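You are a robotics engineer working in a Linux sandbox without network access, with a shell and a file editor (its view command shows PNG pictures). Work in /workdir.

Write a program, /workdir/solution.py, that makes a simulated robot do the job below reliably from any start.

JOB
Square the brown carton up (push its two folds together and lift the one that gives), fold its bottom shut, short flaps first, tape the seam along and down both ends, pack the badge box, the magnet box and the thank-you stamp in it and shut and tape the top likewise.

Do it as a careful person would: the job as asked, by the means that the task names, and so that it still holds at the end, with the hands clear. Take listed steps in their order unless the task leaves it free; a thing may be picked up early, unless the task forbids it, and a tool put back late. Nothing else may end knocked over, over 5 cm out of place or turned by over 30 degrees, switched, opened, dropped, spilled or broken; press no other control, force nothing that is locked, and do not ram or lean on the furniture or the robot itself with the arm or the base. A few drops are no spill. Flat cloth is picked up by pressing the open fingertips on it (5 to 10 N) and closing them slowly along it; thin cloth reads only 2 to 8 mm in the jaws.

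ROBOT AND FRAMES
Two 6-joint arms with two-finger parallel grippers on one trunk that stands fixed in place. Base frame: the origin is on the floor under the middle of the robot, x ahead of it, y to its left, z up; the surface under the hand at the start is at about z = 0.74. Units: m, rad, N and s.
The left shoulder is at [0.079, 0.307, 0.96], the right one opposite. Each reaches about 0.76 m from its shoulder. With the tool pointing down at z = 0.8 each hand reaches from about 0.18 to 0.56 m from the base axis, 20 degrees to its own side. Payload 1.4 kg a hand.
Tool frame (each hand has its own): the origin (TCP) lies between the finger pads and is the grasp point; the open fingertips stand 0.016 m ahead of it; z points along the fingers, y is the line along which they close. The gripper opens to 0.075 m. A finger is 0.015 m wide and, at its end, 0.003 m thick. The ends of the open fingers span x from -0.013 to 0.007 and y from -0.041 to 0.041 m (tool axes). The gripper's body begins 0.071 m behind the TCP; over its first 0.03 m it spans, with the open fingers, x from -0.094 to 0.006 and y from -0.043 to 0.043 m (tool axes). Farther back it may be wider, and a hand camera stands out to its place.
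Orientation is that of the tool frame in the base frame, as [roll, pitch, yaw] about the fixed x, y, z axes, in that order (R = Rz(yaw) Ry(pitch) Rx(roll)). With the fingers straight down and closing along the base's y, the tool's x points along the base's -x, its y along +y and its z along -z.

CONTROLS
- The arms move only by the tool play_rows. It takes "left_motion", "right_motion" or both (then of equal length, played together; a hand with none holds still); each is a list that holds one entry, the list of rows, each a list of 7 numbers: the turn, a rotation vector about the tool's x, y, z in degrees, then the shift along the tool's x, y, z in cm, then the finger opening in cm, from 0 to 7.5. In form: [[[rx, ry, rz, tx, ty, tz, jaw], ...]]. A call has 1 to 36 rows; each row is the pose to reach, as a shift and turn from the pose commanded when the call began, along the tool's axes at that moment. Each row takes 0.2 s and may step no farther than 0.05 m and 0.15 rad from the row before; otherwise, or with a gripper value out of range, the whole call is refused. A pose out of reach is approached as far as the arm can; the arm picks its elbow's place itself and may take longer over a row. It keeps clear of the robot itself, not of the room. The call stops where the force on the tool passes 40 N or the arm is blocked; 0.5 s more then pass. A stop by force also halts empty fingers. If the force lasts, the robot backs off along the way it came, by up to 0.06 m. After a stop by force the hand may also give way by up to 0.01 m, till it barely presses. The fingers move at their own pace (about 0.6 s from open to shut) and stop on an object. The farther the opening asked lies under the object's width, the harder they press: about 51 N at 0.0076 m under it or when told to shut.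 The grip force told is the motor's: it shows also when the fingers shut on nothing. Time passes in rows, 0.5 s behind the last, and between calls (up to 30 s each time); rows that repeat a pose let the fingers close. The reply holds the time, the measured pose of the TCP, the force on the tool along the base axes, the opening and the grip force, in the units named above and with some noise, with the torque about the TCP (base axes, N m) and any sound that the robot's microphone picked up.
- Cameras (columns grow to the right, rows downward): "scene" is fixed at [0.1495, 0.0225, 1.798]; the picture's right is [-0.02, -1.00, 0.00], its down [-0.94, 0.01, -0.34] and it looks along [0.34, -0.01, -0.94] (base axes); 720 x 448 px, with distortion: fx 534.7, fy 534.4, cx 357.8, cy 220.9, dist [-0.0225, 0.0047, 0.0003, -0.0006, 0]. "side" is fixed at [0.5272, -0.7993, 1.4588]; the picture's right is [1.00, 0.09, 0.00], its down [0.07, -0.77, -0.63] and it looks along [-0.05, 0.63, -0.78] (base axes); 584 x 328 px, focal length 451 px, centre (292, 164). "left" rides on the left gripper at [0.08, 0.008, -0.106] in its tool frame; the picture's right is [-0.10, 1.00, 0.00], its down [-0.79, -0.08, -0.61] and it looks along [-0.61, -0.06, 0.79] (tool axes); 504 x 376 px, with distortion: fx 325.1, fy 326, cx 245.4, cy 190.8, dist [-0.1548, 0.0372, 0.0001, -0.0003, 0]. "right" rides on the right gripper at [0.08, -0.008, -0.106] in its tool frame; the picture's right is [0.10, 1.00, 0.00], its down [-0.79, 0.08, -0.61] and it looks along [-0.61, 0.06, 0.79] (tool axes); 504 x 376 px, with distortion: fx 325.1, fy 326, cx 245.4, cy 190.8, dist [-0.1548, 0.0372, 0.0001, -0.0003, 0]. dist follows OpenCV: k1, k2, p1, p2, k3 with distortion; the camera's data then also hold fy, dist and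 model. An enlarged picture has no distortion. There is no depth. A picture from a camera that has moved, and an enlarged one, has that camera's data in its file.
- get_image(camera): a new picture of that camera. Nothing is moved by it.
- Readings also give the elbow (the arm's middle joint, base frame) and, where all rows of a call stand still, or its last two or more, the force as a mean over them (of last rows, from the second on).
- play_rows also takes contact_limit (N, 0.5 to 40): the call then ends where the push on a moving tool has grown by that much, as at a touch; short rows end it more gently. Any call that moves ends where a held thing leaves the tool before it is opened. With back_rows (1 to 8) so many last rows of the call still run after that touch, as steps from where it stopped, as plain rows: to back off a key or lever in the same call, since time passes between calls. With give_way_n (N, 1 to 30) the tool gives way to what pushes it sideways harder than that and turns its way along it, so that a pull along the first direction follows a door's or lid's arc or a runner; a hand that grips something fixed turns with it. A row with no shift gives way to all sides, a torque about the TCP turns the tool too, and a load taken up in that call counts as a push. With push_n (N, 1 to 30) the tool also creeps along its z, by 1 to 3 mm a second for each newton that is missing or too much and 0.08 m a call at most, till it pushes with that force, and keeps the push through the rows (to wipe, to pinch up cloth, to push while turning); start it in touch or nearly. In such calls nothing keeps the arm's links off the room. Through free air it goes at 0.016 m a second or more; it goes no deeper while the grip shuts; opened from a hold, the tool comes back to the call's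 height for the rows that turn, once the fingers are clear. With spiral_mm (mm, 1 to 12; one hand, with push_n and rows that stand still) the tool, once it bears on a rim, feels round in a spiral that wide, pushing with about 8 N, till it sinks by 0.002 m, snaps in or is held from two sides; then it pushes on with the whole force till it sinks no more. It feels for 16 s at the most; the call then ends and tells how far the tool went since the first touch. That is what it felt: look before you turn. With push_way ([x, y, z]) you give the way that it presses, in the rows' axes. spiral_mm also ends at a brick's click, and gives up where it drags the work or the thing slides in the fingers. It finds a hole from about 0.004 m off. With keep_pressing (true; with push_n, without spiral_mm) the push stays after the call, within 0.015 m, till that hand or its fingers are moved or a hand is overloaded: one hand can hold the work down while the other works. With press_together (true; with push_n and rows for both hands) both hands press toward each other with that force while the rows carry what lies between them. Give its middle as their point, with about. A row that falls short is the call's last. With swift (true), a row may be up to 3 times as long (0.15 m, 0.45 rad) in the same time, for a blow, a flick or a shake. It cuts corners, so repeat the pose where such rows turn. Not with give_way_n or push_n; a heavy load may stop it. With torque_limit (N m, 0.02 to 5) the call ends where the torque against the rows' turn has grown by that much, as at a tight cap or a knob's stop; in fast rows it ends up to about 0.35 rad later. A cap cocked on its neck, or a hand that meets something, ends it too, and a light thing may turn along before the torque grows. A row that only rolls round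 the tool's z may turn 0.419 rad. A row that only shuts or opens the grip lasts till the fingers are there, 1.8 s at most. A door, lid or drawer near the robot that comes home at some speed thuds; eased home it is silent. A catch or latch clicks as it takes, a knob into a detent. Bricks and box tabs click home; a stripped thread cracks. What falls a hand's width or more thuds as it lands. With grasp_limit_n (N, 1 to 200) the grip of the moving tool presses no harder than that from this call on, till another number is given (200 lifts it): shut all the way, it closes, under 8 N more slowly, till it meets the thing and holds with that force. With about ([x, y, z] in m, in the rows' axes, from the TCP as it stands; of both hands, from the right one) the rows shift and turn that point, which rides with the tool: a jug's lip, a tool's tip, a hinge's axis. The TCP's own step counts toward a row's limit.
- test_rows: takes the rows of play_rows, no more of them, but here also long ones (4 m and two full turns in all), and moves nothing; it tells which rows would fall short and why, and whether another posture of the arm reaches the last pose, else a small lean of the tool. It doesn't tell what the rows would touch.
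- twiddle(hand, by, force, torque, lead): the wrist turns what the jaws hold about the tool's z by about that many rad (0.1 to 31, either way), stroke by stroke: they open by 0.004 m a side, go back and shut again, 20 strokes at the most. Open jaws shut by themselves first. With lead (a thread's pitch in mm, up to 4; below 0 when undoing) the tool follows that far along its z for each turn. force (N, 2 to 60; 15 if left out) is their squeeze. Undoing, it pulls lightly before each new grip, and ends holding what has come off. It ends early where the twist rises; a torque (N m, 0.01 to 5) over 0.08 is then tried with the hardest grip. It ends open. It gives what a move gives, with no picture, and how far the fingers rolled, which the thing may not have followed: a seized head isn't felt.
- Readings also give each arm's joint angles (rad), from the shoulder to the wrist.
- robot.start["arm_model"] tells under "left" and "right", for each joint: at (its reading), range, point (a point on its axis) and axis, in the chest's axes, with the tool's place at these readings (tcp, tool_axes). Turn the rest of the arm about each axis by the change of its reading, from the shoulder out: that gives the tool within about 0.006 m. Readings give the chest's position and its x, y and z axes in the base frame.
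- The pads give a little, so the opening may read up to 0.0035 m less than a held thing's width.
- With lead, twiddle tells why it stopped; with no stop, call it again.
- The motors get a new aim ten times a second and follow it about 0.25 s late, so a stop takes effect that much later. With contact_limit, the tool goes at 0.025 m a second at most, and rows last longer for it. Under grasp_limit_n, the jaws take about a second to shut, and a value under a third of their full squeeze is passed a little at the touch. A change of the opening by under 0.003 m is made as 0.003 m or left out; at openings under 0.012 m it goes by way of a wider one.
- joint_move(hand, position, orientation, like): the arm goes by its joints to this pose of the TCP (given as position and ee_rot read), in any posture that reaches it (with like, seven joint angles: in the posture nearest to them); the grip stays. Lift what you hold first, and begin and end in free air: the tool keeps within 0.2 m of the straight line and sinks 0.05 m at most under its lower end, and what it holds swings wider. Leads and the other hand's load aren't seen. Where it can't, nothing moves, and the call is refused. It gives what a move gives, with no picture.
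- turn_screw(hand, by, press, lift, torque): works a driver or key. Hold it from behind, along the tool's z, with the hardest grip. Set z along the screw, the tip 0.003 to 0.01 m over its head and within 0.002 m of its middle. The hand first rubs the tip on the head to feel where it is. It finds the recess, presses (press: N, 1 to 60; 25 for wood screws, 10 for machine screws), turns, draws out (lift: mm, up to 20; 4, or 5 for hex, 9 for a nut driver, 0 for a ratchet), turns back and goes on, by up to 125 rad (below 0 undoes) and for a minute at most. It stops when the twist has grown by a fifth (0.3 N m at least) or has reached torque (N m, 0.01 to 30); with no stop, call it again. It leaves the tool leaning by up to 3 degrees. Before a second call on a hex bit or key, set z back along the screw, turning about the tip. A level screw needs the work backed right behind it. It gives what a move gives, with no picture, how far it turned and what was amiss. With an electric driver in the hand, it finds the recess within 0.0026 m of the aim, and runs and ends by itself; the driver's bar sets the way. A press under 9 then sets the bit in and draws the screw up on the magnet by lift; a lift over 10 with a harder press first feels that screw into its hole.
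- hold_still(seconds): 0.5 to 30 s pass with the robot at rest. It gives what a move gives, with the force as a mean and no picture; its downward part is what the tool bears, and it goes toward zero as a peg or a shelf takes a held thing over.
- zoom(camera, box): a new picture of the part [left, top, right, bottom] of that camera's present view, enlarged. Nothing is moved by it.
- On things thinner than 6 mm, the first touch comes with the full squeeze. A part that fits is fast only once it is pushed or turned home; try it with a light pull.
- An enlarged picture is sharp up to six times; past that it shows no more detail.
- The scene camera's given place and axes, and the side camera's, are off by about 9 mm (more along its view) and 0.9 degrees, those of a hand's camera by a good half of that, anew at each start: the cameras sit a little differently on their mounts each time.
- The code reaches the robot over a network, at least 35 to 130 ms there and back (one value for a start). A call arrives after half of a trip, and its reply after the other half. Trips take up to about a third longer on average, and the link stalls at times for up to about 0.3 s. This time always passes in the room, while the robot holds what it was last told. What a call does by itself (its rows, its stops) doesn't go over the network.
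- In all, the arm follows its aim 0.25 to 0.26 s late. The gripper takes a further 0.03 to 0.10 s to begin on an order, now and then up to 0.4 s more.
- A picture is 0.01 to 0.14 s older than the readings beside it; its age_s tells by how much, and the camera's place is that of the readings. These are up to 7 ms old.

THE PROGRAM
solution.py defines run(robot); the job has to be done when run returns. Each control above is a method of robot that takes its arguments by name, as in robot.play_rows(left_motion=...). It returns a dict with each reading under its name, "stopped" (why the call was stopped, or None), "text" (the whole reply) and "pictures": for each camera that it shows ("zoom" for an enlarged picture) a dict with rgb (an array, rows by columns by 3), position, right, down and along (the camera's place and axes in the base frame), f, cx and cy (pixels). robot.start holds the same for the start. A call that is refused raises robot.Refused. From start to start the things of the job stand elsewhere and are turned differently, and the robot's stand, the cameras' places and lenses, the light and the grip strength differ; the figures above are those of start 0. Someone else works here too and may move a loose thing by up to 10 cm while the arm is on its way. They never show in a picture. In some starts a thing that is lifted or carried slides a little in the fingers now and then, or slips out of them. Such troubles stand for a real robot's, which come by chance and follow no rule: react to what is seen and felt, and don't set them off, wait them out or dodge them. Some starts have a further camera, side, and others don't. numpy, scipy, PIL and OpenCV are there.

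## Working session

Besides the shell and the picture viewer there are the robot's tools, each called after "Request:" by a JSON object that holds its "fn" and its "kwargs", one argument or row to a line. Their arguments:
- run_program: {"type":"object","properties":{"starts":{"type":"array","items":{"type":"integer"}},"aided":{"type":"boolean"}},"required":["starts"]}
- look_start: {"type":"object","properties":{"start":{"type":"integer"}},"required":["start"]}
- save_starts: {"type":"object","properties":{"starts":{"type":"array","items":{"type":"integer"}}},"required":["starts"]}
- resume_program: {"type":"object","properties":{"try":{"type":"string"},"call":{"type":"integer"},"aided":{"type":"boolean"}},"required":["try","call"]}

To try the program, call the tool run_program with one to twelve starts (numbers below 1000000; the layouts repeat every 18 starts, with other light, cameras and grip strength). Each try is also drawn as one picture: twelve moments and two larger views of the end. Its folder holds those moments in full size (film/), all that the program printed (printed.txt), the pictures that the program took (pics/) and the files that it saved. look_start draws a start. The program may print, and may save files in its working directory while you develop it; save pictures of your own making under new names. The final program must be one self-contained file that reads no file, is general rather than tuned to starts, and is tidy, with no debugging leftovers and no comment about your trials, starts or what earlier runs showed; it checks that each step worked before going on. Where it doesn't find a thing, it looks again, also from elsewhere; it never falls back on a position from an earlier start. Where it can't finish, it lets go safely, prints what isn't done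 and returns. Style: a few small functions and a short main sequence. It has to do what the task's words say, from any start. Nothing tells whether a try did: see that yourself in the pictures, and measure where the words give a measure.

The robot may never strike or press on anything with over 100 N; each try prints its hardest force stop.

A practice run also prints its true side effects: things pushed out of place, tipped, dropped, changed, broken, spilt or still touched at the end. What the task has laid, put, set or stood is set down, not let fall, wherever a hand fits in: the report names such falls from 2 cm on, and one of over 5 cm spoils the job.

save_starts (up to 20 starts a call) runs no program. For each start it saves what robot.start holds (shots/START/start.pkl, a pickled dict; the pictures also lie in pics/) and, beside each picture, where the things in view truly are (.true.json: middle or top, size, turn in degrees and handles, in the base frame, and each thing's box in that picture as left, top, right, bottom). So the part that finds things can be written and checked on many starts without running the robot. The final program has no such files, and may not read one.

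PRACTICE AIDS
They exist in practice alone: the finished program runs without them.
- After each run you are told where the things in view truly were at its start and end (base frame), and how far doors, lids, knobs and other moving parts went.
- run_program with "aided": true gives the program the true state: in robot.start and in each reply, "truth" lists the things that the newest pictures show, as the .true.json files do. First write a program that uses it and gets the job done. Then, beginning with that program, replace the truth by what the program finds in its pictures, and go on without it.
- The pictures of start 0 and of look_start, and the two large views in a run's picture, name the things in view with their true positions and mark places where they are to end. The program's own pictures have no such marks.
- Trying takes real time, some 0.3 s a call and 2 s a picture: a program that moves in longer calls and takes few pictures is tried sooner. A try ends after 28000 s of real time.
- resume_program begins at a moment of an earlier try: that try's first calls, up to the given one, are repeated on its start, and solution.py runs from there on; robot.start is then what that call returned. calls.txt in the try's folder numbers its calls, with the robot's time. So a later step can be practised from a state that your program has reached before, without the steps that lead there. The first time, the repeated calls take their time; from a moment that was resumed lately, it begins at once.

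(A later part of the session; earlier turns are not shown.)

```bash
cd /workdir && cat src/4_items.py src/5_square.py src/6_stand.py src/7_fold.py src/9_main.py
```

```text
# ---- the three things to pack

OPEN = 0.075
GENTLE = 15
ASIDE = 0.3


def spot_item(view, item, near=np.array([0.45, 0.15]), span=0.35):
    return spot(view, item_shape(item), item.colour, near, span, np.arange(-90, 90, 10) * DEG)


def find_item(rig, item):
    return find(rig, rig.left, item.name, lambda view: spot_item(view, item))


def grasps(place, ways):
    """For each lean, sideways lean and twist in ways: a pose to look from, and the grasp of an item."""
    for forward, sideways, twist in ways:
        for yaw in sorted((place[2], place[2] + np.pi), key=lambda yaw: -np.cos(yaw)):
            along = heading(yaw + twist * DEG)
            R = turn(sideways * DEG * along) @ frame(lean(along, forward), cross(Z, along))
            p = on_table(place, 0.023 + 0.0004 * abs(sideways))
            yield [Aim(p - R @ [-0.025, 0, 0.1], R, OPEN), Aim(p, R)]


def plan_grasp(rig, item, place, upright):
    """The arm and its aims for taking an item: squarely with the left hand if it can, else in any way that holds."""
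    ways = [(forward, 0, 0) for forward in ((0,) if upright else (0, 10, 20, 30, -10))]
    plan = rig.left.easiest(grasps(place, ways), 0.1, 0.04, above=0.04)
    if plan:
        return rig.left, plan
    twists = (0, 20, -20, 90) if item.size[0] < 0.065 else (0, 20, -20)
    ways = sorted(((forward, sideways, twist) for forward in range(0, 60, 10) for sideways in (0, 15, -15)
                   for twist in twists), key=lambda way: way[0] + 2 * abs(way[1]) + 2 * abs(wrap(way[2], 90)))
    for least in (0.05, -0.02):
        for arm in rig.arms:
            plan = arm.easiest(grasps(place, ways), 0.1, least, above=0.005)
            if plan:
                return arm, plan
    raise Trouble(f'the {item.name} is out of reach')


def take(rig, item, upright=False):
    """Takes an item, looking at it from close by first; returns the arm that holds it and where it lies."""
    place = rig.places.pop(item.name, None)
    for _ in range(5):
        place = find_item(rig, item) if place is None else place
        arm, (above, grasp) = plan_grasp(rig, item, place, upright)
        rig.travel({**{other: other.home for other in rig.arms}, arm: above}, hold=1)
        expected, place = place, spot_item(rig.look(arm), item, place, 0.13)
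        note('item', item.name, place)  #dev
        if place is not None and norm((place - expected)[:2]) < 0.02 and abs(wrap(place[2] - expected[2], np.pi)) < 0.12:
            grasp = grasp._replace(p=grasp.p + on_table(place) - on_table(expected))
            rig.go(arm, grasp._replace(p=grasp.p + 0.04 * Z, jaw=OPEN), grasp, step=0.02)
            rig.grip([arm], 0, rows=5, grasp_limit_n=GENTLE)
            check(0.018 < arm.gap < 0.07, f'the {item.name} is not in the fingers')
            return arm, place
    raise Trouble(f'the {item.name} could not be taken')


def let_go(rig, arm, jaw):
    rig.grip([arm], jaw, grasp_limit_n=200)
    rig.shift({arm: 0.08 * Z})


def free_spots(rig):
    """Places with room for an item, those well to the left first."""
    others = [rig.places[item.name][:2] for item in ITEMS if item.name in rig.places]
    x, y, yaw = rig.places['carton']
    spots = [np.array([x, y]) for y in (0.325, 0.37, 0.25, 0.18, 0.11, 0.04, -0.02) for x in np.arange(0.28, 0.53, 0.02)]
    return [spot for spot in spots if all(norm(spot - other) > 0.098 for other in others)
            and (np.abs((spot - [x, y]) @ turn(yaw * Z)[:2, :2]) > [0.185, 0.24]).any()]


def set_aside(rig, item, arm, place):
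    """Sets the item in the hand down as far out of the carton's way as the arm can."""
    held, yaw = arm.aim, wrap(place[2], np.pi)
    down, = arm.easiest(([Aim(on_table(spot, held.p[2] - TABLE + 0.002), turn(by * Z) @ held.R)]
                         for spot in free_spots(rig) for by in (-yaw, np.pi - yaw, -yaw / 2)), 0.05, above=0.005)
    rig.go(arm, Aim(held.p + 0.045 * Z, held.R), Aim(down.p + 0.045 * Z, down.R), swing=0.14, hold=0)
    check(arm.gap > 0.018, f'the {item.name} slipped from the fingers')
    rig.go(arm, down, step=0.012)
    let_go(rig, arm, OPEN)
    rig.places[item.name] = np.r_[down.p[:2], yaw + turn_of(down.R @ held.R.T)[2]]


def clear_table(rig):
    """Makes room for the carton."""
    rig.rest()
    view = rig.overview()
    for item in ITEMS:
        place = spot_item(view, item)
        rig.places[item.name] = find_item(rig, item) if place is None else place
    for item in sorted(ITEMS, key=lambda item: norm(rig.places[item.name][:2] - [0.3, ASIDE])):
        for _ in range(3):
            x, y, _ = rig.places[item.name]
            if y < ASIDE or not 0.27 < x < 0.53:
                set_aside(rig, item, *take(rig, item))


# ---- squaring the carton up

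FLAT_PLACE = np.array([0.385, -0.07, 0.0])


def centre_flat(rig):
    """Slides the flat carton between the arms with a fingertip of each, its bottom towards the robot."""
    for _ in range(9):
        place = find_flat(rig)[0]
        note('flat', place)  #dev
        if (np.abs(place - FLAT_PLACE) < [0.018, 0.025, 5 * DEG]).all():
            rig.places['carton'] = place
            return
        swing = np.clip(-place[2], -40 * DEG, 40 * DEG)
        goal = on_table(FLAT_PLACE) - 0.045 * X * (abs(place[2]) > 35 * DEG)

        def fingers(share, height, force=0):
            middle = on_table(place) + (goal - on_table(place)) * share + height * Z
            across = cross(Z, heading(swing * (share - 0.5)))
            push = force * (0.4 * (share > 0) * unit(goal - on_table(place)) - Z)
            return {arm: touch(middle + 0.105 * arm.side * across, frame(lean(X - arm.side * Y, 20), Y), push, 0)
                    for arm in rig.arms}

        rig.travel(fingers(0, 0.09))
        rig.move([fingers(0, 0.014), fingers(0, 0.008, 3.5)], step=0.02, rows=2)
        rig.move([fingers(share, 0.008, 3.5) for share in (0.25, 0.5, 0.75, 1)], step=0.015, hold=2)
        rig.move([fingers(1, 0.08)], hold=0)
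    raise Trouble('the flat carton could not be brought between the arms')



def find_lying(rig, corner):
    """The x, y and yaw of the carton on its side, and the angle of its corners."""
    x, y, yaw = rig.places['carton'][:3]
    rig.rest()
    view = rig.overview(np.array([x, y, TABLE + 0.06]), 0.62)
    fits = []
    for angle in {corner, *np.radians([2, 35, 65, 90, 110])}:
        place = search(view, lambda *place: lying_carton(*place, angle), 'brown', np.array([x, y]), 0.14,
                       yaw + np.arange(-30, 31, 5) * DEG)[1]
        fits.append(fit([view], lying_carton, 'brown', np.r_[place, angle], [0.02, 0.02, 0.1, 0.2]))
    best = max(fits, key=lambda found: found.seen)
    note('lying', best.x, best.seen, sorted(round(f.seen, 2) for f in fits))  #dev
    check(best.seen > 0.4, 'the carton does not lie as it should')
    rig.places['carton'] = best.x[:3]
    return best.x


def bend_corners(rig, place):
    """Pushes the two folds together, lifts the right one and bends the corners as far as they go."""
    *_, yaw, corner = place
    up, left = heading(yaw), cross(Z, heading(yaw))
    pivot = on_table(place, CARD) + (WIDTH / 2 * np.cos(corner) - LENGTH / 2) * left
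    level = np.zeros(2)

    def fingers(angle, force, gap=0.0, above=0.0, down=(0, 0)):
        wall_angle = min(angle, 106 * DEG)
        wall, floor = turn(-wall_angle * up) @ -left, turn((angle - wall_angle) * up) @ left
        upright = np.clip(angle - 0.35, 0, 1)
        tips = np.outer(level + above, Z) + pivot + [
            (LENGTH + 0.001 + 0.004 * upright + gap) * floor + 0.006 * upright * wall,
            (WIDTH + 0.001 - 0.013 * upright) * wall - (0.004 * upright + gap) * left - 0.009 * Z]
        push = force * unit(tips[1] - tips[0])
        return {rig.left: touch(tips[0], frame(lean(-left, 45) + 0.3 * upright * up, left),
                                push - down[0] * Z, 0, TIP - 0.0025 * Y),
                rig.right: touch(tips[1], frame(lean(left, 4 + 4 * upright) + 0.15 * upright * up, left),
                                 -push - down[1] * Z, 0, TIP + 0.0025 * Y)}

    rig.travel(fingers(corner, 0, 0.03, 0.1))
    rig.move([fingers(corner, 0, 0.015, 0.015)], step=0.02)
    if corner > 15 * DEG:
        rig.move([fingers(corner, 0, 0.012, 0.003), fingers(corner, 0, 0.002)], step=0.005)
    else:
        rig.move([fingers(FLAT, 0, 0.012, 0.003), fingers(FLAT, 0, 0.012, -0.002, (3, 3))], rows=2, hold=2)
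        level += [arm.pose()[0][2] - arm.aim.p[2] - 0.002 for arm in rig.arms]
        note('level', level)  #dev
        rig.move([fingers(FLAT, 0, 0.01, 0, (2, 0)), fingers(FLAT, 1, 0.002, 0, (2, 0)), fingers(FLAT, 7, down=(2.5, 0))],
                 rows=3, hold=2)
        rig.move([fingers(8 * DEG, 10, down=(2.5, -0.7)), fingers(9 * DEG, 18, down=(2.5, -0.7))], rows=3, hold=2)
        span = norm(rig.left.point() - rig.right.point())
        rig.move([fingers(16 * DEG, 18, down=(2, 0)), fingers(30 * DEG, 14, down=(1, 0))], step=0.008)
        note('span', span - norm(rig.left.point() - rig.right.point()))  #dev
        if span - norm(rig.left.point() - rig.right.point()) < 0.005:
            rig.move([fingers(corner, 8), fingers(corner, 0, 0.01)], step=0.01)
            raise Trouble('the folds did not give')
    rig.move([fingers(angle * DEG, np.interp(angle, [35, 50, 70, 105], [9, 6, 4, 2]))
              for angle in range(42, 147, 8) if angle * DEG > corner + 0.05], step=0.012, hold=5)
    rig.move([fingers(angle * DEG, 1.5) for angle in range(138, 105, -8)]
             + [fingers(95 * DEG, 0), fingers(80 * DEG, 0, 0.015)], step=0.012, hold=0)
    rig.shift({arm: 0.04 * arm.side * left + 0.04 * Z for arm in rig.arms})


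def square(rig):
    """Opens the carton, and bends its corners past square until they spring back to just that."""
    place = find_lying(rig, FLAT)
    for _ in range(4):
        if place[3] < 85 * DEG:
            bend_corners(rig, place)
            place = find_lying(rig, 85 * DEG)
    check(place[3] > 75 * DEG, 'the carton does not stay square')


# ---- standing the carton up and moving it

WORK_PLACE = np.array([0.355, -0.06, 16 * DEG])
SAG = 12 * DEG


class Box:
    """The standing carton: the middle of its rim, and its directions along and across the seam."""

    def __init__(self, place, rim, flaps=STRAIGHT):
        self.place, self.flaps = place, flaps
        self.c, self.u, self.v = np.array([place[0], place[1], rim]), heading(place[2]), heading(place[2] + np.pi / 2)

    def at(self, u, v, z):
        return self.c + u * self.u + v * self.v + z * Z


def rim_height(upright):
    return TABLE + LONG_WALL + (CARD if upright else FLAP + 0.0005)


def standing_carton(upright):
    """The carton on its closed bottom, or else on its top flaps, which may sway."""
    def shape(x, y, yaw, corner=90 * DEG, sway=0.0, *flaps):
        height = rim_height(upright) - LONG_WALL / 2 - (not upright) * FLAP * (1 - np.cos(sway))
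        return carton(np.array([x, y, height]), turn(yaw * Z), corner,
                      np.full(4, 90 * DEG) if upright else (0, 0, sway, -sway), flaps or STRAIGHT)
    return shape


def find_box(rig, flaps=STRAIGHT):
    """Measures the standing carton, whose upper flaps are folded in by about these angles."""
    shape, (x, y, yaw) = standing_carton(rig.upright), rig.places['carton']
    rig.rest()
    view = rig.overview(np.array([x, y, TABLE + 0.1]), 0.55)
    place = search(view, lambda *place: shape(*place, 90 * DEG, 0, *flaps), 'brown', np.array([x, y]), 0.13,
                   yaw + np.arange(-32, 33, 4) * DEG)[1]
    found = fit([view], shape, 'brown', np.r_[place, 90 * DEG, 0, flaps], [0.02, 0.02, 0.1, 0.1, 0.05] + [0.1] * 4)
    note('box', found.x, found.seen, found.matched)  #dev
    check(found.seen > 0.25 and found.matched > 0.6, 'the carton does not stand as it should')
    rig.places['carton'] = found.x[:3]
    return Box(found.x[:3], rim_height(rig.upright), found.x[5:])


def by_flap(box, sag=0.0, lift=0.0):
    """The right hand's aim for holding the carton by its right flap, tipped so far that it hangs level."""
    R = turn(box.place[2] * Z) @ turn(sag * X)
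    return Aim(box.at(0, -(WIDTH + CARD) / 2, lift) + 0.058 * R[:, 2], R @ frame(lean(X, 22), Y))


def set_down(rig):
    """Lowers the carton that hangs from the right hand onto the work place."""
    box = Box(WORK_PLACE, rim_height(rig.upright))
    rig.go(rig.right, by_flap(box, SAG, 0.022), step=0.02, hold=0)
    rig.go(rig.right, by_flap(box, SAG, 0.004), by_flap(box), step=0.006, swing=0.05)
    rig.settle([rig.right])
    rig.grip([rig.right], 0.03)
    rig.shift({rig.right: 0.05 * Z})
    rig.places['carton'] = WORK_PLACE


def stand(rig):
    """Tips the carton up onto its top flaps by a bottom flap, and turns it lengthwise."""
    arm, place = rig.right, find_lying(rig, 90 * DEG)
    held = np.array([-LONG_WALL / 2 - 0.058, 0, (WIDTH + CARD) / 2])
    foot = np.array([LONG_WALL / 2 + FLAP, 0, -WIDTH / 2 - CARD])
    start = on_table(place) + turn(place[2] * Z) @ held
    end = by_flap(Box(WORK_PLACE, TABLE), SAG).p

    def tipped(share):
        yaw, pitch = place[2] + (WORK_PLACE[2] - 90 * DEG - place[2]) * share ** 1.5, (28 + 62 * share) * DEG
        height = (turn(pitch * Y) @ (held - foot))[2] + min(0.022, 0.1 * share)
        return Aim(on_table(start + (end - start) * [share ** 2, share, 0], height),
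                   turn(yaw * Z) @ turn((pitch + SAG * share) * Y) @ frame(heading(22 * DEG), -Z))

    pinch = Aim(on_table(start, 0.176), tipped(0).R, 0.06)
    before = pinch._replace(p=pinch.p - 0.055 * pinch.R[:, 2] * [1, 1, 0])
    rig.travel({arm: before._replace(p=before.p + 0.12 * Z)})
    rig.go(arm, before, pinch, step=0.02)
    rig.grip([arm], 0)
    check(arm.gap > 0.001, 'the flap is not in the fingers')
    rig.go(arm, *map(tipped, np.linspace(0, 1, 13)[1:]), step=0.015, swing=0.07, hold=0)
    note('hang', rig.overview() and box_line())  #dev
    set_down(rig)


def bring_to_work_place(rig, flaps=STRAIGHT):
    """Carries the standing carton by a flap until it is where both arms can work on it."""
    for _ in range(4):
        box = find_box(rig, flaps)
        if (np.abs(box.place - WORK_PLACE) < [0.012, 0.012, 3.5 * DEG]).all():
            return box
        pinch = by_flap(box, box.flaps[3] * -1)._replace(jaw=0.05)
        rig.travel({rig.right: pinch._replace(p=pinch.p + 0.07 * Z)})
        rig.go(rig.right, pinch, step=0.02)
        rig.grip([rig.right], 0)
        check(rig.right.gap > 0.001, 'the flap is not in the fingers')
        rig.go(rig.right, by_flap(box, SAG, 0.004), by_flap(box, SAG, 0.022), step=0.01, swing=0.05, hold=0)
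        note('hang', rig.overview() and box_line())  #dev
        set_down(rig)
    raise Trouble('the carton could not be brought to its place')


# ---- folding the flaps

def fold_short_flaps(rig):
    """Bends both short flaps in and pinches them against their walls, so that they stay down."""
    box = bring_to_work_place(rig)

    def hands(inward, height, torque=0.0, jaw=0.055):
        """The inner fingertips, so far in from the short walls and above the rim."""
        tip, leg = np.interp(height, [-0.026, 0.055, 0.095], [24, 35, 47]), {}
        for arm in rig.arms:
            out, side = arm.side * box.u, arm.side * box.v
            point = box.c + (0.1375 - inward) * out + (height - 0.003) * Z + 0.002 * side
            push = -torque / (inward ** 2 + height ** 2) * (height * out + inward * Z)
            leg[arm] = touch(point, frame(lean(-side, tip), cross(side, Z)), push, jaw)
        return leg

    path = [hands(-0.003, 0.055), hands(0.02, 0.052, 0.24), hands(0.035, 0.04, 0.33), hands(0.04, 0.02, 0.33),
            hands(0.04, 0, 0.33), hands(0.036, -0.026, 0.33), hands(0.044, -0.026, 0.17)]
    rig.travel(hands(-0.025, 0.095))
    rig.move([hands(-0.025, 0.055)])
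    rig.move(path, step=0.01)
    note('in', rig.overview() and box_line())  #dev
    for jaw in (0.013, 0.055) * 2:
        rig.grip(rig.arms, jaw, rows=4)
        note('squeezed', rig.overview() and box_line())  #dev
    rig.move([hands(0.036, 0.03), hands(0.02, 0.095)], hold=0)


def crease_long_flap(rig, box, arm, other):
    """Presses a long flap flat with one hand, while the other, open, backs the opposite wall."""
    side = arm.side * box.v

    def normal(angle):
        return side * np.cos(angle * DEG) + Z * np.sin(angle * DEG)

    def hands(angle, torque=0.0, off=0.0, up=0.0):
        radius = 0.056
        push = -torque / radius * normal(angle)
        point = box.c + WIDTH / 2 * side + radius * normal(angle + 90) + (0.005 + off) * normal(angle) + up * Z
        brace = box.c - (WIDTH / 2 + CARD + off) * side + (up - 0.01) * Z
        return {arm: touch(point, frame(lean(-side, 18) + 0.3 * box.u, cross(side, Z)), push, 0, TIP - 0.009 * X),
                other: touch(brace, frame(lean(side, 50), cross(Z, side)), -(push @ side) * side, OPEN, TIP - 0.009 * X)}

    note('ease', [[round(float(a.ease([leg[a]])), 2) for leg in [hands(0, 0, 0.03, 0.04), hands(0), hands(45, 0.5), hands(90, 0.5)]] for a in rig.arms])  #dev
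    rig.travel(hands(0, 0, 0.035, 0.04))
    rig.move([hands(0, 0, 0.025), hands(0, 0, 0.008)], step=0.02, hold=0)
    torque = 0.45
    for start, angle in zip((0, 22, 45, 68), (22, 45, 68, 90)):
        rig.move([hands((start + angle) / 2, torque * min(1, (start + angle) / 44)), hands(angle, torque)], step=0.008)
        for _ in range(4):
            lag = (arm.pose()[0] - arm.aim.p - other.pose()[0] + other.aim.p) @ side * np.cos(angle * DEG) \
                + (arm.pose()[0] - arm.aim.p)[2] * np.sin(angle * DEG)
            note('long', angle, round(torque, 2), round(lag * 1000), rig.overview() and box_line())  #dev
            torque = np.clip(torque + 7 * lag, 0.25, 0.9)
            if lag < 0.009:
                break
            rig.move([hands(angle, torque)], rows=2)
        check(lag < 0.015, 'a long flap does not fold')
    rig.move([hands(70, 0.2, 0.002), hands(45, 0, 0.006), hands(25, 0, 0.025)], step=0.02, hold=0)


def fold_long_flaps(rig):
    box = bring_to_work_place(rig, np.radians([95, 95, 0, 0]))
    crease_long_flap(rig, box, rig.left, rig.right)
    box = find_box(rig, np.radians([95, 95, 45, 0]))
    crease_long_flap(rig, box, rig.right, rig.left)

# ---- the job

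def back_off(rig):
    """Lets go, and brings both hands up and aside."""
    for action in (lambda: rig.grip(rig.arms, OPEN, grasp_limit_n=200),
                   lambda: rig.shift({arm: max(0.03, 0.95 - arm.aim.p[2]) * Z for arm in rig.arms}),
                   lambda: rig.swing(rig.left, rig.left.home), lambda: rig.swing(rig.right, rig.right.home)):
        try:
            action()
        except (Trouble, rig.robot.Refused):
            continue


def attempt(rig, step, tries=3):
    for _ in range(tries):
        try:
            step(rig)
            return True
        except (Trouble, rig.robot.Refused) as trouble:
            print(f'{step.__name__}: {trouble}')
            note('TROUBLE', step.__name__, trouble)  #dev
            back_off(rig)
    return False


STEPS = 'calibrate clear_table centre_flat square stand'.split()
```

```bash
cd /workdir && cat dev/wrap.py mk.py l.sh m.py && cat dev/aid.py dev/gun.py && ls runs | tail -8
```

```text
import pickle,inspect,traceback,sys
np.set_printoptions(precision=3,suppress=True,linewidth=220)
_LOG=open('log.txt','w'); D=dict(n=0,T={},gauge=np.zeros(3),gp=np.zeros(3),pics=[],notes=[],t=0); RIG=None
def log(*a): print(*a,file=_LOG,flush=True)
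def mm(v): return '['+' '.join(str(int(round(1000*x))) for x in v)+']'
def ii(v): return '['+' '.join(str(int(round(x))) for x in v)+']'
def mine(p): return D['gp']+[*D['gauge'][:2],0]+turn(D['gauge'][2]*Z)@(np.array(p)-D['gp'])
def true_flat(T):
    P=[];Q=[]
    for k,q in(('c',(-0.075,0)),('c back wall',(0.075,0)),('c back top flap',(0.075,0.0888)),('c back bottom flap',(0.075,-0.0888)),('c front top flap',(-0.075,0.0888)),('c front bottom flap',(-0.075,-0.0888))):
        if k in T: P.append(T[k]['centre'][:2]); Q.append((q[1],-q[0]))
    P=np.array(P);Q=np.array(Q); zp=(P-P.mean(0))@[1,1j]; zq=(Q-Q.mean(0))@[1,1j]; yaw=np.angle((zp*zq.conj()).sum())
    return np.array((*(P.mean(0)-turn(yaw*Z)[:2,:2]@Q.mean(0)),yaw))
def true_box(T=None):
    T=T or D['T']; H2=np.array(T['c right wall']['pivot']); H4=np.array(T['c left wall']['pivot']); a=-unit(T['c left wall']['axis']); u=unit(next(T[k]['axis'] for k in('c front top flap','c back top flap','c front bottom flap','c back bottom flap','zz') if k in T or k=='zz')); G=turn(D['gauge'][2]*Z)
    return mine((H2+H4)/2),G@a,G@u
def box_line():
    T=D['T']
    try:
        C,a,u=true_box(); f=lambda e:'/'.join(str(int(round(T[f'c {w} {e} flap']['now']))) if f'c {w} {e} flap' in T else '?' for w in('left','right','front','back'))
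        return f"C{mm(C)} el{np.degrees(np.arcsin(a[2])):.0f} az{wrap(np.arctan2(u[1],u[0]),np.pi)/DEG:.0f} W{T['c left wall']['now']:.0f} B{f('bottom')} T{f('top')}"
    except KeyError: return ''
class Proxy:
    def __init__(s,robot): s.r=robot; s.Refused=robot.Refused; s.start=robot.start; s.see(robot.start)
    def see(s,r):
        D['fresh']={t['name'].replace('brown carton','c').strip():t for t in r.get('truth',[])}; D['T'].update(D['fresh']); D['t']=r.get('time',D['t'])
    def __getattr__(s,name):
        def call(**k):
            r=getattr(s.r,name)(**k); D['n']+=1; s.see(r); D['r']=r
            who=[f.function for f in inspect.stack(0)[1:9] if f.function not in('send','move','go','travel','grip','shift','swing','settle','look','overview','attempt','f','run','<lambda>','<module>')]; D['who']=who[0] if who else ''
            if name in('get_image','zoom'): log(f"#{D['n']} pic {k['camera']} {D['who']}")
            else: D['pending']=name
            return r
        return call
_take=Rig.take_in
def take_in(s,r):
    _take(s,r)
    if D.pop('pending',None) and s.left.aim:
        t=f"#{D['n']} {D['t']:.0f}s {D['who']}"
        for a in s.arms:
            if norm(a.aim.p-a.home.p)>0.01:
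                p,R=a.pose(); t+=f" |{a.name[0]}{mm(a.point())} e{mm(p-a.aim.p)}{norm(turn_of(R.T@a.aim.R))/DEG:.0f}d F{ii(r[a.name+'_ft_force'])} g{a.gap*1000:.0f}"
        log(t,box_line(),*[f'{k}:{v}' for k,v in r.items() if k=='heard' or k=='stopped' and v or 'reach' in k or 'leant' in k])
Rig.take_in=take_in
def _wrap_view(fn):
    def f(s,*a,**k):
        v=fn(s,*a,**k); D['pics'].append(dict(n=D['n'],p=v.p,R=v.R,table=v.table,T=dict(D['T']),fresh=list(D['fresh']),who=D['who'],arms=[x.pose() for x in s.arms],gauge=(D['gauge'],D['gp']))); return v
    return f
Rig.look=_wrap_view(Rig.look); Rig.overview=_wrap_view(Rig.overview)
def note(kind,*a,**k):
    T=D['T']
    try:
        if not T: log('  '+kind,*[x for x in a if not isinstance(x,Fit)])
        elif kind=='cal':
            F=a[0]; log('  cal seen %.2f matched %.2f'%(F.seen,F.matched),'z',np.round(F.x[9:]/np.r_[ARM_DOUBT,ARM_DOUBT],1).tolist().__repr__().replace(', ',' '))
            tf=true_flat(T); D['gauge']=F.x[:3]-tf; D['gp']=np.r_[tf[:2],0]; log('  gauge',np.round(D['gauge']*[1000,1000,1/DEG],1))
        elif kind=='item' and a[1] is not None: t=T[a[0]]; log('  item',a[0],mm(a[1][:2]),'err',mm(a[1][:2]-mine(t['centre'])[:2]),round(wrap((a[1][2]-D['gauge'][2])/DEG-t['yaw'],180)))
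        elif kind=='flat': tf=true_flat(T); log('  flat',np.round(a[0]*[1000,1000,1/DEG],1),'err',mm(a[0][:2]-mine([*tf[:2],0])[:2]),round(wrap(a[0][2]-D['gauge'][2]-tf[2])/DEG,1))
        elif kind=='lying': log('  lying',np.round(a[0]*[1000,1000,1/DEG,1/DEG],1),round(a[1],2),a[2],'true',box_line())
        elif kind=='box': log('  box',mm(a[0][:2]),ii(a[0][2:]/DEG),round(a[1],2),round(a[2],2),'true',box_line())
        else: log('  '+kind,*a)
    except KeyError: log('  '+kind,*a)
def run(robot):
    global RIG
    P=Proxy(robot); first=0
    if 'RESUME' in globals():
        d,state,name=pickle.loads(RESUME); D.update(d); D['pics']=[]; rig=Rig.__new__(Rig); rig.robot=P; rig.left,rig.right=rig.arms=Arm('left',1),Arm('right',-1)
        for a,st in zip(rig.arms,state.pop('arms')): a.__dict__.update(st); a.aim=Aim(*a.aim)
        v=View.__new__(View); v.__dict__.update(state.pop('scene')); v.warm=np.zeros(v.warm); rig.scene=v; rig.upright=False; rig.__dict__.update(state); first=STEPS.index(name) if name in STEPS else 0
    else: rig=Rig(P)
    RIG=rig; snaps={}
    def snap(name):
        st={k:v for k,v in rig.__dict__.items() if k not in('robot','left','right','arms','scene','heard')}; st['heard']=[]
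        st['arms']=[{**{k:v for k,v in a.__dict__.items() if k!='home'},'aim':tuple(a.aim)} for a in rig.arms]
        st['scene']={**{k:getattr(rig.scene,k) for k in('K','p','R','given','table','arm')},'warm':rig.scene.warm.shape}
        snaps[name]=(D['n'],pickle.dumps(({k:D[k] for k in('n','T','gauge','gp','t')},st,name))); pickle.dump(snaps,open('snaps.pkl','wb')); pickle.dump(D['pics'],open('pics.pkl','wb'))
    try:
        for name in STEPS[first:]:
            snap(name); log(f"== {name} #{D['n']} {D['t']:.0f}s",box_line())
            if not attempt(rig,globals()[name],globals().get('TRIES',3)): log('== FAILED',name); break
        else: snap('end'); log(f"== end #{D['n']} {D['t']:.0f}s",box_line())
    except Exception: log('== CRASH',traceback.format_exc())
    pickle.dump(D['pics'],open('pics.pkl','wb'))
#!/usr/bin/env python3
# mk.py [-r RUN[_startN] STEP] [-s "steps"] [-t tries] [extra files]
import sys,glob,pickle,os,argparse
a=argparse.ArgumentParser(); a.add_argument('-r',nargs=2); a.add_argument('-s'); a.add_argument('-u'); a.add_argument('-t',type=int); a.add_argument('files',nargs='*'); a=a.parse_args()
src=''.join(open(f).read() for f in sorted(glob.glob('src/*.py'))+['dev/wrap.py']+a.files)
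if a.s: src+='\nSTEPS=%r\n'%a.s.split()
if a.u: src+='\nSTEPS=STEPS[:STEPS.index(%r)+1]\n'%a.u
if a.t: src+='\nTRIES=%d\n'%a.t
if a.r:
    r,*st=a.r[0].split(':'); d=glob.glob('runs/%03d_start%s'%(int(r),st[0] if st else '*'))[0]; n,b=pickle.load(open(d+'/snaps.pkl','rb'))[a.r[1]]; src+='\nRESUME=%r\n'%b; print(os.path.basename(d),'call',n)
compile(src,'s','exec'); open('solution.py','w').write(src)
n=$(ls runs | cut -d_ -f1 | sort -n | tail -1)
for d in runs/${n}_*; do if [ $d/log.txt -nt solution.py ]; then echo $d; grep -v "${2:-^zzz}" $d/log.txt | tail -${1:-80} | cut -c1-210; else echo "old $d"; fi; done
#!/usr/bin/env python3
# montage: m.py [-r run] [-c cols] [-w width] [-s start] [-e end] [-k pattern]
import sys,glob,os,argparse
from PIL import Image,ImageDraw
a=argparse.ArgumentParser(); a.add_argument('-r',default=None); a.add_argument('-c',type=int,default=3); a.add_argument('-w',type=int,default=500)
a.add_argument('-s',type=int,default=0); a.add_argument('-e',type=int,default=None); a.add_argument('-k',default=''); a.add_argument('-o',default='v/m.png'); a.add_argument('-d',default='pics'); a.add_argument('-i',default=None); a.add_argument('-t',type=int,default=1)
a=a.parse_args()
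runs=sorted(glob.glob('runs/*'),key=lambda s:int(os.path.basename(s).split('_')[0]))
d=runs[-1] if a.r is None else [r for r in runs if int(os.path.basename(r).split('_')[0])==int(a.r)][0]
fs=[f for f in glob.glob(f'{d}/{a.d}/*.png') if not os.path.basename(f).startswith('000_') and any(k in os.path.basename(f) for k in a.k.split(','))]
def key(f):
    b=os.path.basename(f).split('_')[0]
    return (int(b) if b.isdigit() else 0,f)
fs.sort(key=key)
fs=fs[a.s:a.e:a.t] if a.i is None else [fs[int(i)] for i in a.i.split(',')]
h=int(a.w*0.66); n=len(fs); rows=(n+a.c-1)//a.c
W=Image.new('RGB',(a.w*min(a.c,n),h*rows))
for i,f in enumerate(fs):
    im=Image.open(f).convert('RGB'); k=min(a.w/im.width,h/im.height); im=im.resize((int(im.width*k),int(im.height*k)),Image.LANCZOS)
    ImageDraw.Draw(im).text((3,3),os.path.basename(f)[:-4],fill=(255,255,0))
    W.paste(im,((i%a.c)*a.w,(i//a.c)*h))
W.save(a.o); print(d,n,W.size)
N0=np.zeros(3); TOP=0.74
def lean(d,deg): return -Z*np.cos(deg*D2R)+unit(d)*np.sin(deg*D2R)
def tipat(p,R,F=N0,jaw=0,d=0.015): return (np.array(p)-d*R[:,2],R,jaw,wr(F,R))
def best_frame(h,p,z,y):
    return max((frame(z,s*np.array(y)) for s in(1,-1)),key=lambda R:(min(ik(h,p,R)[1],0.3),-abs(ik(h,p,R)[0][5])))
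def cframe(g):
    """centre of the walls, a (bottom to top), u (right wall to left wall), w (front to back), theta"""
    g.pic('side'); g.pic('scene'); T=g.T
    H2=np.array(T['c right wall']['pivot']); H4=np.array(T['c left wall']['pivot']); F=np.array(T['c']['centre'])
    a=-unit(T['c left wall']['axis']); u=F-H2; u=unit(u-a*(u@a))
    return (H2+H4)/2,a,u,np.cross(a,u),T['c left wall']['now']
def home(g,hands=HANDS,z=1.06):
    P={}
    for h in hands:
        s=1 if h=='left' else -1; R=frame(lean(X,25),Y); P[h]=[(np.array([0.3,0.36*s,z]),R,None,N0)]
    g.play(P,joint=True,turn=0.14,step=0.045)
def park(g):
    for k,name in enumerate(sorted(('badge box','magnet box','thank-you stamp'),key=lambda n:g.T[n]['centre'][0])):
        t=g.T[name]; p=np.array(t['centre']); p[2]=TOP+0.02; e=Rz(t['yaw']*D2R)@X; y=np.cross(Z,e); h='left'
        rad=unit((p-[0.06,0.3,0])*[1,1,0])
        for tl in range(0,70,10):
            d=e*np.sign(e@rad); R=best_frame(h,p,lean(d if abs(e@rad)>0.5 else rad,tl),y)
            if min(ik(h,p,R)[1],ik(h,p+0.08*Z,R)[1])>0.1: break
        g.play({h:[(p+0.12*Z,R,7.5)]},joint=True,turn=0.14,step=0.045); g.go(h,p,step=0.02,hold=1)
        g.grip(h,0,hold=6,grasp_limit_n=15); g.show(name,[h])
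        q=np.array([0.29+0.095*k,0.38,p[2]+0.002]); Rq=max((Rz(np.arctan2(s*y[0],s*y[1]))@R for s in(1,-1)),key=lambda R:ik(h,q,R)[1])
        g.play({h:[(p+0.08*Z,R),(q+0.08*Z,Rq)]},joint=True,turn=0.14,step=0.045); g.go(h,q,step=0.02,hold=1); g.grip(h,7.5,hold=3); g.by(h,0.1*Z,step=0.045)
    g.grip('left',0,hold=1,grasp_limit_n=200)
def flat(g):
    g.pic('side'); g.pic('scene'); b=g.T['c back wall']; a=-unit(b['axis']*np.array([1,1,0])); u=np.cross(Z,a); RF=np.array(b['pivot']); RF[2]=TOP
    return RF+0.185*u,u
def arrange(g,goal=np.array([0.385,-0.075,TOP])):
    c,u=flat(g); y0=np.arctan2(-u[0],u[1])
    def at(f,z,F):
        cc=c+(goal-c)*f; uu=Rz(y0*(1-f))@Y
        return {h:[tipat(cc+s*0.12*uu+z*Z,frame(lean(X-s*Y,15),Y),-F*Z)] for h,s in(('left',1),('right',-1))}
    g.play(at(0,0.10,0),joint=True,turn=0.14,step=0.045); g.play(at(0,0.012,0),step=0.02); g.play(at(0,0.006,5),rows_min=3,hold=1)
    P=[at(f,0.006,5) for f in np.linspace(0.2,1,5)]; g.play({h:[p[h][0] for p in P] for h in HANDS},step=0.015,hold=2); g.show('dragged')
    g.play(at(1,0.08,0)); log(flat(g))
def square(g):
    T=g.T; c,u=flat(g); a=np.cross(u,Z)
    def Rs(tl,tr,fl=0,fr=0): return frame(lean(-u,tl)+fl*a,u),frame(lean(u,tr)+fr*a,u)
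    def two(L,**k): return g.play({'left':[x[0] for x in L],'right':[x[1] for x in L]},**k)
    def say(s): g.show(s); log('     ',T['c left wall']['now'],T['c right wall']['pivot'],T['c back wall']['pivot'])
    def st(l,r,RL,RR,F,dl=N0,dr=N0): d=unit(l-r); return tipat(l,RL,-F*d+dl,d=0.012),tipat(r,RR,F*d+dr,d=0.012)
    RL,RR=Rs(10,10); l=c+0.2*u+0.005*Z; r=c-0.2*u+0.005*Z
    two([st(l+0.08*Z,r+0.08*Z,RL,RR,0),st(l+0.02*Z,r+0.02*Z,RL,RR,0)],hold=1); two([st(l,r,RL,RR,0)],step=0.005,hold=1)
    l=l-0.018*u; r=r+0.018*u
    two([st(l,r,RL,RR,0)],step=0.005,hold=1); two([st(l,r,RL,RR,8,-2*Z,-Z)],rows_min=4,hold=1)
    r=r+0.02*Z; two([st(l,r,RL,RR,8,-2*Z,Z)],rows_min=5,hold=1); say('up'); d0=np.linalg.norm(g.pose('left')[0]-g.pose('right')[0])
    for t in [(15,0),(21,0),(27,0),(15,15),(9,0),(21,20),(35,0)]:
        two([st(l,r,*Rs(*t),21,-2*Z,Z)],turn=0.05,rows_min=5,hold=2); say(str(t))
        if T['c left wall']['now']>5: break
    H2=r+0.15*u*np.cos(7*D2R); H2[2]=TOP+0.003
    def arc(th,F):
        t=th*D2R; k=min(1,max(0,th-20)/60)
        return st(l+0.006*k*Z,H2+(0.15-0.012*k)*(-u*np.cos(t)+Z*np.sin(t))-0.006*k*(u*np.sin(t)+Z*np.cos(t)),*Rs(15+35*min(1,th/90),8*k,0.3*k,0.15*k),F)
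    two([arc(*x) for x in((15,16),(25,12),(35,9),(50,6),(70,4),(90,3),(106,2))],step=0.01,rows_min=3,hold=1); say('106')
    def over(lam,eps,F=2.0,back=0):
        l_,e=lam*D2R,eps*D2R; w=u*np.sin(l_)+Z*np.cos(l_); n=u*np.cos(l_)-Z*np.sin(l_)
        return st(H2+0.22*(u*np.cos(e)+Z*np.sin(e))+0.008*w+(0.006+back)*n,H2+0.138*w-(0.006+back)*n,*Rs(50,8,0.3,0.15),F,0.5*Z*(eps>0))
    two([over(16,e) for e in range(5,46,5)],step=0.012,hold=3); say('max')
    two([over(16,e,1.5) for e in range(40,-1,-5)]+[over(8,0,0),over(0,0,0),over(-10,0,0,0.015)],step=0.012,hold=1); say('free')
    two([tuple((g.aim[h][0]+0.04*s*u+0.03*Z,g.aim[h][1]) for h,s in(('left',1),('right',-1)))]); log(cframe(g))
SIDE={'left':1,'right':-1}
def cstate(g,tag=''):
    C,a,u,w,th=cframe(g); log('   carton',tag,np.round(C*1000),'a',np.round(a,2),'u',np.round(u,2),angles(g.T)); return C,a,u,w,th
def rolled(h,p,z,q6):
    R=frame(z,Y if abs(unit(z)[1])<0.9 else Z)
    for i in range(5): R=R@Rz(-SIDE[h]*(q6-ik(h,p,R)[0][5]))
    return R
def swing(g,path,v,half,roll=(-0.7,0.7),F=3,look=()):
    """path: list of grip centres"""
    def at(C,f,gap,F):
        out={}
        for h,s in SIDE.items():
            z=unit(-s*v-0.6*Z+0.3*np.cross(v,Z)); p=C+s*(half+gap)*v; out[h]=tipat(p,rolled(h,p,z,roll[0]+(roll[1]-roll[0])*f),-s*F*v,0,0.017)
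        return out
    def run(L,**k): return g.play({h:[x[h] for x in L] for h in HANDS},**k)
    C0,C1=path[0][0],path[-1][0]
    run([at(C0+0.1*Z,0,0.05,0)],joint=True,turn=0.14,step=0.045); run([at(C0,0,0.03,0)],hold=1); run([at(C0,0,0.0,0)],step=0.008); run([at(C0,0,0,F)],rows_min=2,hold=1); g.show('pressed'); cstate(g)
    for C,f in path[1:]:
        run([at(C,f,0,F)],step=0.012,turn=0.08,hold=1); g.show('turn'); cstate(g)
    run([at(C1,1,0.01,0),at(C1,1,0.04,0)],step=0.01); g.show('let go')
def stand(g,C,a,u,th,goal=np.array([0.395,0.03,0.]),yaw1=-68,beta=22,psi0=28,ug=0.01):
    h='right'; yaw0=np.arctan2(a[1],a[0])/D2R; gl=np.array([-0.1105,ug,0.075]); low=np.array([0.1255,ug,-0.075])
    Rl=frame([np.cos(beta*D2R),np.sin(beta*D2R),0],-Z); R0=Rz(yaw0*D2R); g0=C+R0@gl+0.005*a; g1=goal+Rz(yaw1*D2R)@Ry(np.pi/2)@gl
    def at(f):
        Rc=Rz((yaw0+(yaw1-yaw0)*f**1.5)*D2R)@Ry((psi0+(90-psi0)*f)*D2R); p=g0+(g1-g0)*np.array([f**2,f,0]); p[2]=0.742+(Rc@(gl-low))[2]
        return p,Rc@Rl,None,N0
    R=at(0)[1]; g0[2]=0.908; log(np.round([ik(h,*at(f)[:2])[1] for f in np.linspace(0,1,9)],2),ik(h,g0-0.06*R[:,2],R))
    g.play({h:[(g0-0.06*R[:,2]+0.1*Z,R,6.0,N0)]},joint=True,turn=0.14,step=0.045); g.go(h,g0-0.055*R[:,2]*[1,1,0]-0.003*Z,hold=1); g.go(h,g0,step=0.015,hold=1); g.show('in',[h]); cstate(g)
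    g.grip(h,0,hold=3); g.show('pinch',[h]); cstate(g)
    for k in range(3):
        g.play({h:[at(f) for f in np.linspace(0,1,13)[1+4*k:5+4*k]]},step=0.015,turn=0.07,hold=1); g.show('up',[h]); cstate(g)
    g.grip(h,3.0,hold=2); g.by(h,-0.05*g.aim[h][1][:,2]); g.show('out',[h])
class Box:
    """standing carton: c on the table, u along the seam (far), v to the left, rim height"""
    def __init__(s,g,rim):
        C,a,u,w,th=cstate(g); s.c=np.array([C[0],C[1],rim]); s.u=unit(u*[1,1,0]); s.u*=np.sign(s.u[0]); s.v=np.cross(Z,s.u)
    def at(s,u,v,z): return s.c+u*s.u+v*s.v+z*Z
    def dirn(s,fw,left): return unit(-Z+np.tan(fw*D2R)*s.u+np.tan(left*D2R)*s.v)
def two(g,L,**k): return g.play({h:[x[h] for x in L] for h in L[0]},**k)
def on_flap(B,e,half,z0,phi,r,off=0.004):
    f=phi*D2R; n=e*np.cos(f)+Z*np.sin(f)
    return B.c+half*e+z0*Z+r*(Z*np.cos(f)-e*np.sin(f))+off*n,-n
def shorts(g,B,tau=0.33):
    def both(d,z,dv=0,ln=33,jaw=5.5,k=1):
        o={}
        for h,s in SIDE.items():
            e=s*B.u; r=np.hypot(d,z); F=k*tau/r*(-e*z-Z*d)/r*min(1,max(0,np.arctan2(d,z)/0.5))
            p=B.c+e*(0.1085-d+0.029)+(z-0.003)*Z+s*dv*B.v
            R=max((frame(lean(-s*B.v,ln),t*B.u) for t in(1,-1)),key=lambda R:s*R[:,0]@B.v); o[h]=tipat(p,R,F,jaw,0.016)
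        return o
    def st(t): g.show(t); cstate(g)
    two(g,[both(-0.025,0.095,0,47)],joint=True,turn=0.14,step=0.045); two(g,[both(-0.025,0.055,0,39)],hold=1)
    two(g,[both(-0.003,0.055,0,36),both(0.02,0.052),both(0.035,0.04,0.003,30),both(0.04,0.02,0.006,27),both(0.04,0.0,0.01,25),both(0.036,-0.026,0.012,24)],step=0.01,hold=1); st('126')
    two(g,[both(0.044,-0.026,0.012,24,5.5,0.5)]); g.send({h:[g.cmd[h]+(1.7,)]*5 for h in HANDS}); st('squeezed')
    g.send({h:[g.cmd[h]+(5.5,)]*4 for h in HANDS}); two(g,[both(0.036,0.03,0.006,28,5.5,0),both(0.02,0.09,0,42,5.5,0)],hold=1); st('out')
def fing(p,R,F=N0,jaw=0,side=0,x=0.004):
    o=R@[x,side*(jaw/200+0.002),0.015]; F=np.array(F,float); return (np.array(p)-o,R,jaw,np.r_[F,np.cross(o,F)])
def hold_frame(B,ang=58,ln=55,roll=0):
    d=Rz(-ang*D2R)@B.u; return frame(lean(d,ln),np.cross(Z,d))@Rz(roll*D2R)
def tip(g,h,x=0.004):
    p,R=g.pose(h); return p+R@[x,0,0.015]
OTHER={'left':'right','right':'left'}
def longs(g,B,u0=-0.012):
    def fr(h,ang,ln): d=Rz(-SIDE[h]*ang*D2R)@B.u; return frame(lean(d,ln),np.cross(Z,d))
    def at(h,d,z,H=0,V=0,R=None,du=0):
        e=SIDE[h]*B.v; return fing(B.c+(0.077-d)*e+z*Z+(u0+du)*B.u,fr(h,30,33) if R is None else R,-H*e-V*Z,x=0)
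    def brace(h,d,H=0,z=-0.012): return at(h,d,z,H,0,fr(h,45,45))
    def st(t): g.show(t); cstate(g)
    def depth(h): return 0.077-SIDE[h]*(tip(g,h,0)-B.c)@B.v
    def fold(h,Rend=None):
        o=OTHER[h]; H=5
        two(g,[{h:at(h,-0.006,0.052),o:brace(o,-0.002)},{h:at(h,0,0.052,2.5),o:brace(o,0,2.5)}],step=0.015)
        for i in range(4):
            two(g,[{h:at(h,0.032,0.052,H,1.5),o:brace(o,0,H)}],step=0.012); d=depth(h)+depth(o); st(f'{h} d={d:.3f}')
            if d>0.024: break
            H+=2
        two(g,[{h:at(h,0.047,0.03,H*0.7,5),o:brace(o,0,H*0.6)},{h:at(h,0.053,0.003,0,9,Rend),o:brace(o,-0.003,0)}],step=0.012); st('down')
    two(g,[{'right':at('right',-0.03,0.09),'left':brace('left',-0.035,0,0.08)}],joint=True,turn=0.14,step=0.045); two(g,[{'right':at('right',-0.025,0.052),'left':brace('left',-0.025)}])
    fold('right')
    two(g,[{'right':at('right',0.03,0.055),'left':brace('left',-0.02)},{'right':at('right',-0.025,0.04),'left':at('left',-0.02,0.052)},{'right':brace('right',-0.02),'left':at('left',-0.02,0.052)}]); st('swap')
    RL=hold_frame(B); fold('left',RL); R=fr('right',50,45)
    g.play({'right':[at('right',-0.02,0.02,R=R),at('right',-0.01,0.06,R=R,du=0.04),at('right',0.03,0.052,R=R,du=0.04)]})
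    g.play({'right':[at('right',0.043,0.025,1.5,4,R,0.04),at('right',0.048,0.003,0,9,R,0.04)]},step=0.012); st('both')
    p=B.at(u0,0.02,0.003)
    g.play({'left':[fing(p,hold_frame(B,roll=12*min(1,j/2)),-9*Z,j,1,0) for j in(1.5,3,4.5,6,7.5)]+[fing(p-0.0395*RL[:,1],RL,-15*Z,7.5,0,0)]},step=0.012,hold=1); st('spread')
    g.play({'right':[(g.aim['right'][0]+0.04*Z-0.05*B.v,g.aim['right'][1],None,N0)]}); st('held')
def take_gun(g,phi=35,gx=-0.05):
    G=g.T['teal tape gun']; c=np.array(G['centre']); Rg=Rz(G['yaw']*D2R); p,R=gun_grip(phi,gx); P=c+Rg@p; RR=Rg@R
    g.play({'right':[(P+0.12*Z-0.03*RR[:,2],RR,6,N0)]},joint=True,turn=0.14,step=0.045); g.go('right',P+0.04*Z); g.go('right',P,step=0.01,hold=1); g.settle(['right'])
    g.grip('right',0,hold=4); gun=Gun(g,phi,gx); g.by('right',0.08*Z,step=0.02); g.by('right',0.15*Z); g.mem['gun']=(P,RR); return gun
from scipy.optimize import least_squares
def gun_true(g,gun):
    G=g.T['teal tape gun']; c=np.array(G['centre']); R0=g.pose('right')[1]@gun.R.T
    def res(w):
        R=rv(w)@R0; return np.r_[(R@[-0.0935,-0.017,0]-np.array(G['handles'][0])+c)/0.0005,(np.arctan2(R[1,0],R[0,0])/D2R-G['yaw'])/0.3,(np.arccos(R[2,2])/D2R-G['tilt'])/0.3,w/0.3]
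    R=rv(least_squares(res,np.zeros(3)).x)@R0; return c+R@ROLLER,R,logr(R@R0.T)
def box_now(g,rim):
    T=g.T; B=Box.__new__(Box); c=np.array(T['c inside']['top']); B.c=np.array([c[0],c[1],rim]); B.u=Rz(T['c inside']['yaw']*D2R)@X; B.u*=np.sign(B.u[0]); B.v=np.cross(Z,B.u); return B
class Roll:
    def __init__(s,g,gun,B):
        s.g,s.gun,s.B=g,gun,B; s.ex=np.zeros(3); s.A=np.array([B.u,B.v,Z]); s.F=np.zeros(3); s.M=np.zeros(3); s.off=np.zeros(3); s.rot=np.zeros(3); s.F,s.M,s.off,s.rot=g.mem.get('roll',(s.F,s.M,s.off,s.rot))
    def wp(s,p,al,F=N0):
        c,Rg=gunpose(N0,-s.B.u,al); R=rv(-s.rot)@rv(s.A.T@np.radians(s.ex))@Rg@s.gun.R; F=s.A.T@(np.array(F)+s.F)
        return (s.B.c+s.A.T@np.array(p)-s.off-R@s.gun.rol,R,None,np.r_[F,np.cross(R@s.gun.rol,F)+s.M])
    def go(s,pts,al,n=None,F=N0,tag='',gain=0.7,step=0.006,**k):
        g=s.g; r=g.play({'right':[s.wp(p,al,F) for p in pts]},step=step,hold=1,**k)
        P,R,w=gun_true(g,s.gun); read=s.gun.roller(); s.off+=0.7*(P-read-s.off); s.rot+=0.7*(w-s.rot)
        s.at=s.A@(P-s.B.c); e=np.array(pts[-1])-s.A@(read+s.off-s.B.c)
        if n is not None: e=e-np.array(n)*(e@n)
        s.F=s.F+gain*110*e; g.mem['roll']=(s.F,s.M.copy(),s.off.copy(),s.rot.copy()); G=g.T['teal tape gun']
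        log(f"#{len(g.log)} {tag} aim{np.round(np.array(pts[-1])*1000).astype(int)} true{np.round(s.at*1000).astype(int)} off{np.round(s.A@s.off*1000).astype(int)} Fi{np.round(s.F,1)} Fr{np.round(s.A@g.force('right')).astype(int)} yaw{G['yaw']-np.arctan2(s.B.u[1],s.B.u[0])/D2R:.0f} tilt{G['tilt']} al{np.arcsin(-R[2,0])/D2R:.0f} box{np.round(s.A@(np.array(g.T['c inside']['top'])-s.B.c)*1000).astype(int)[:2]} {r.get('heard','')}")
ROLLER=np.array([0.1415,-0.051,0])
def gun_grip(phi,gx=-0.07): return np.array([gx,-0.017,0]),frame(X*np.sin(phi*D2R)-Z*np.cos(phi*D2R),Y)
def gunpose(roller,t,al):
    al=al*D2R; xg=-np.sin(al)*Z-np.cos(al)*t; yg=np.cos(al)*Z-np.sin(al)*t; Rg=np.column_stack([xg,yg,np.cross(xg,yg)]); return np.array(roller)-Rg@ROLLER,Rg
def look_pose(h,p,along,d,up=Z,off=0.22):
    sg=1 if h=='right' else -1
    Ct=frame(np.array([-0.61,0.06*sg,0.79])-off*np.array([-0.79,0.08*sg,-0.61]),[-0.79,0.08*sg,-0.61]); best=None
    for roll in np.arange(-180,180,15):
        along=unit(along); R=rv(along*roll*D2R)@frame(along,-up)@Ct.T; P=np.array(p)-d*along-R@[0.08,-0.008*sg,-0.106]
        m=min(ik(h,P,R)[1],0.3)-abs(roll)*0.0003
        if best is None or m>best[0]: best=(m,P,R)
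    return best[1:]

class Gun:
    def __init__(s,g,phi=40,gx=-0.07):
        s.g=g; s.p,s.R=gun_grip(phi,gx); s.rol=s.R.T@(ROLLER-s.p); g.load['right']=(5.0,s.R.T@(np.array([0.008,0,0])-s.p))
    def wp(s,roller,t,al,F=np.zeros(3)):
        c,Rg=gunpose(roller,t,al); R=Rg@s.R; F=np.array(F,float)
        return (c+Rg@s.p,R,None,np.r_[F,np.cross(R@s.rol,F)])
    def roller(s):
        p,R=s.g.pose('right'); return p+R@s.rol
    def say(s,tag):
        g=s.g; g.show(tag,['right']); G=g.T['teal tape gun']; log('      rol',np.round(s.roller()*1000),'M',g.r['right_moment'],'true',G['centre'],G['foot_top_z'],G['yaw'],G['tilt'],'cart',g.T['c']['centre'],g.T['c']['yaw'],[k for k in g.T if 'tape' in k and 'gun' not in k])
057_start5
058_start5
059_start14
060_start14
061_start5
062_start5
063_start5
064_start5
```

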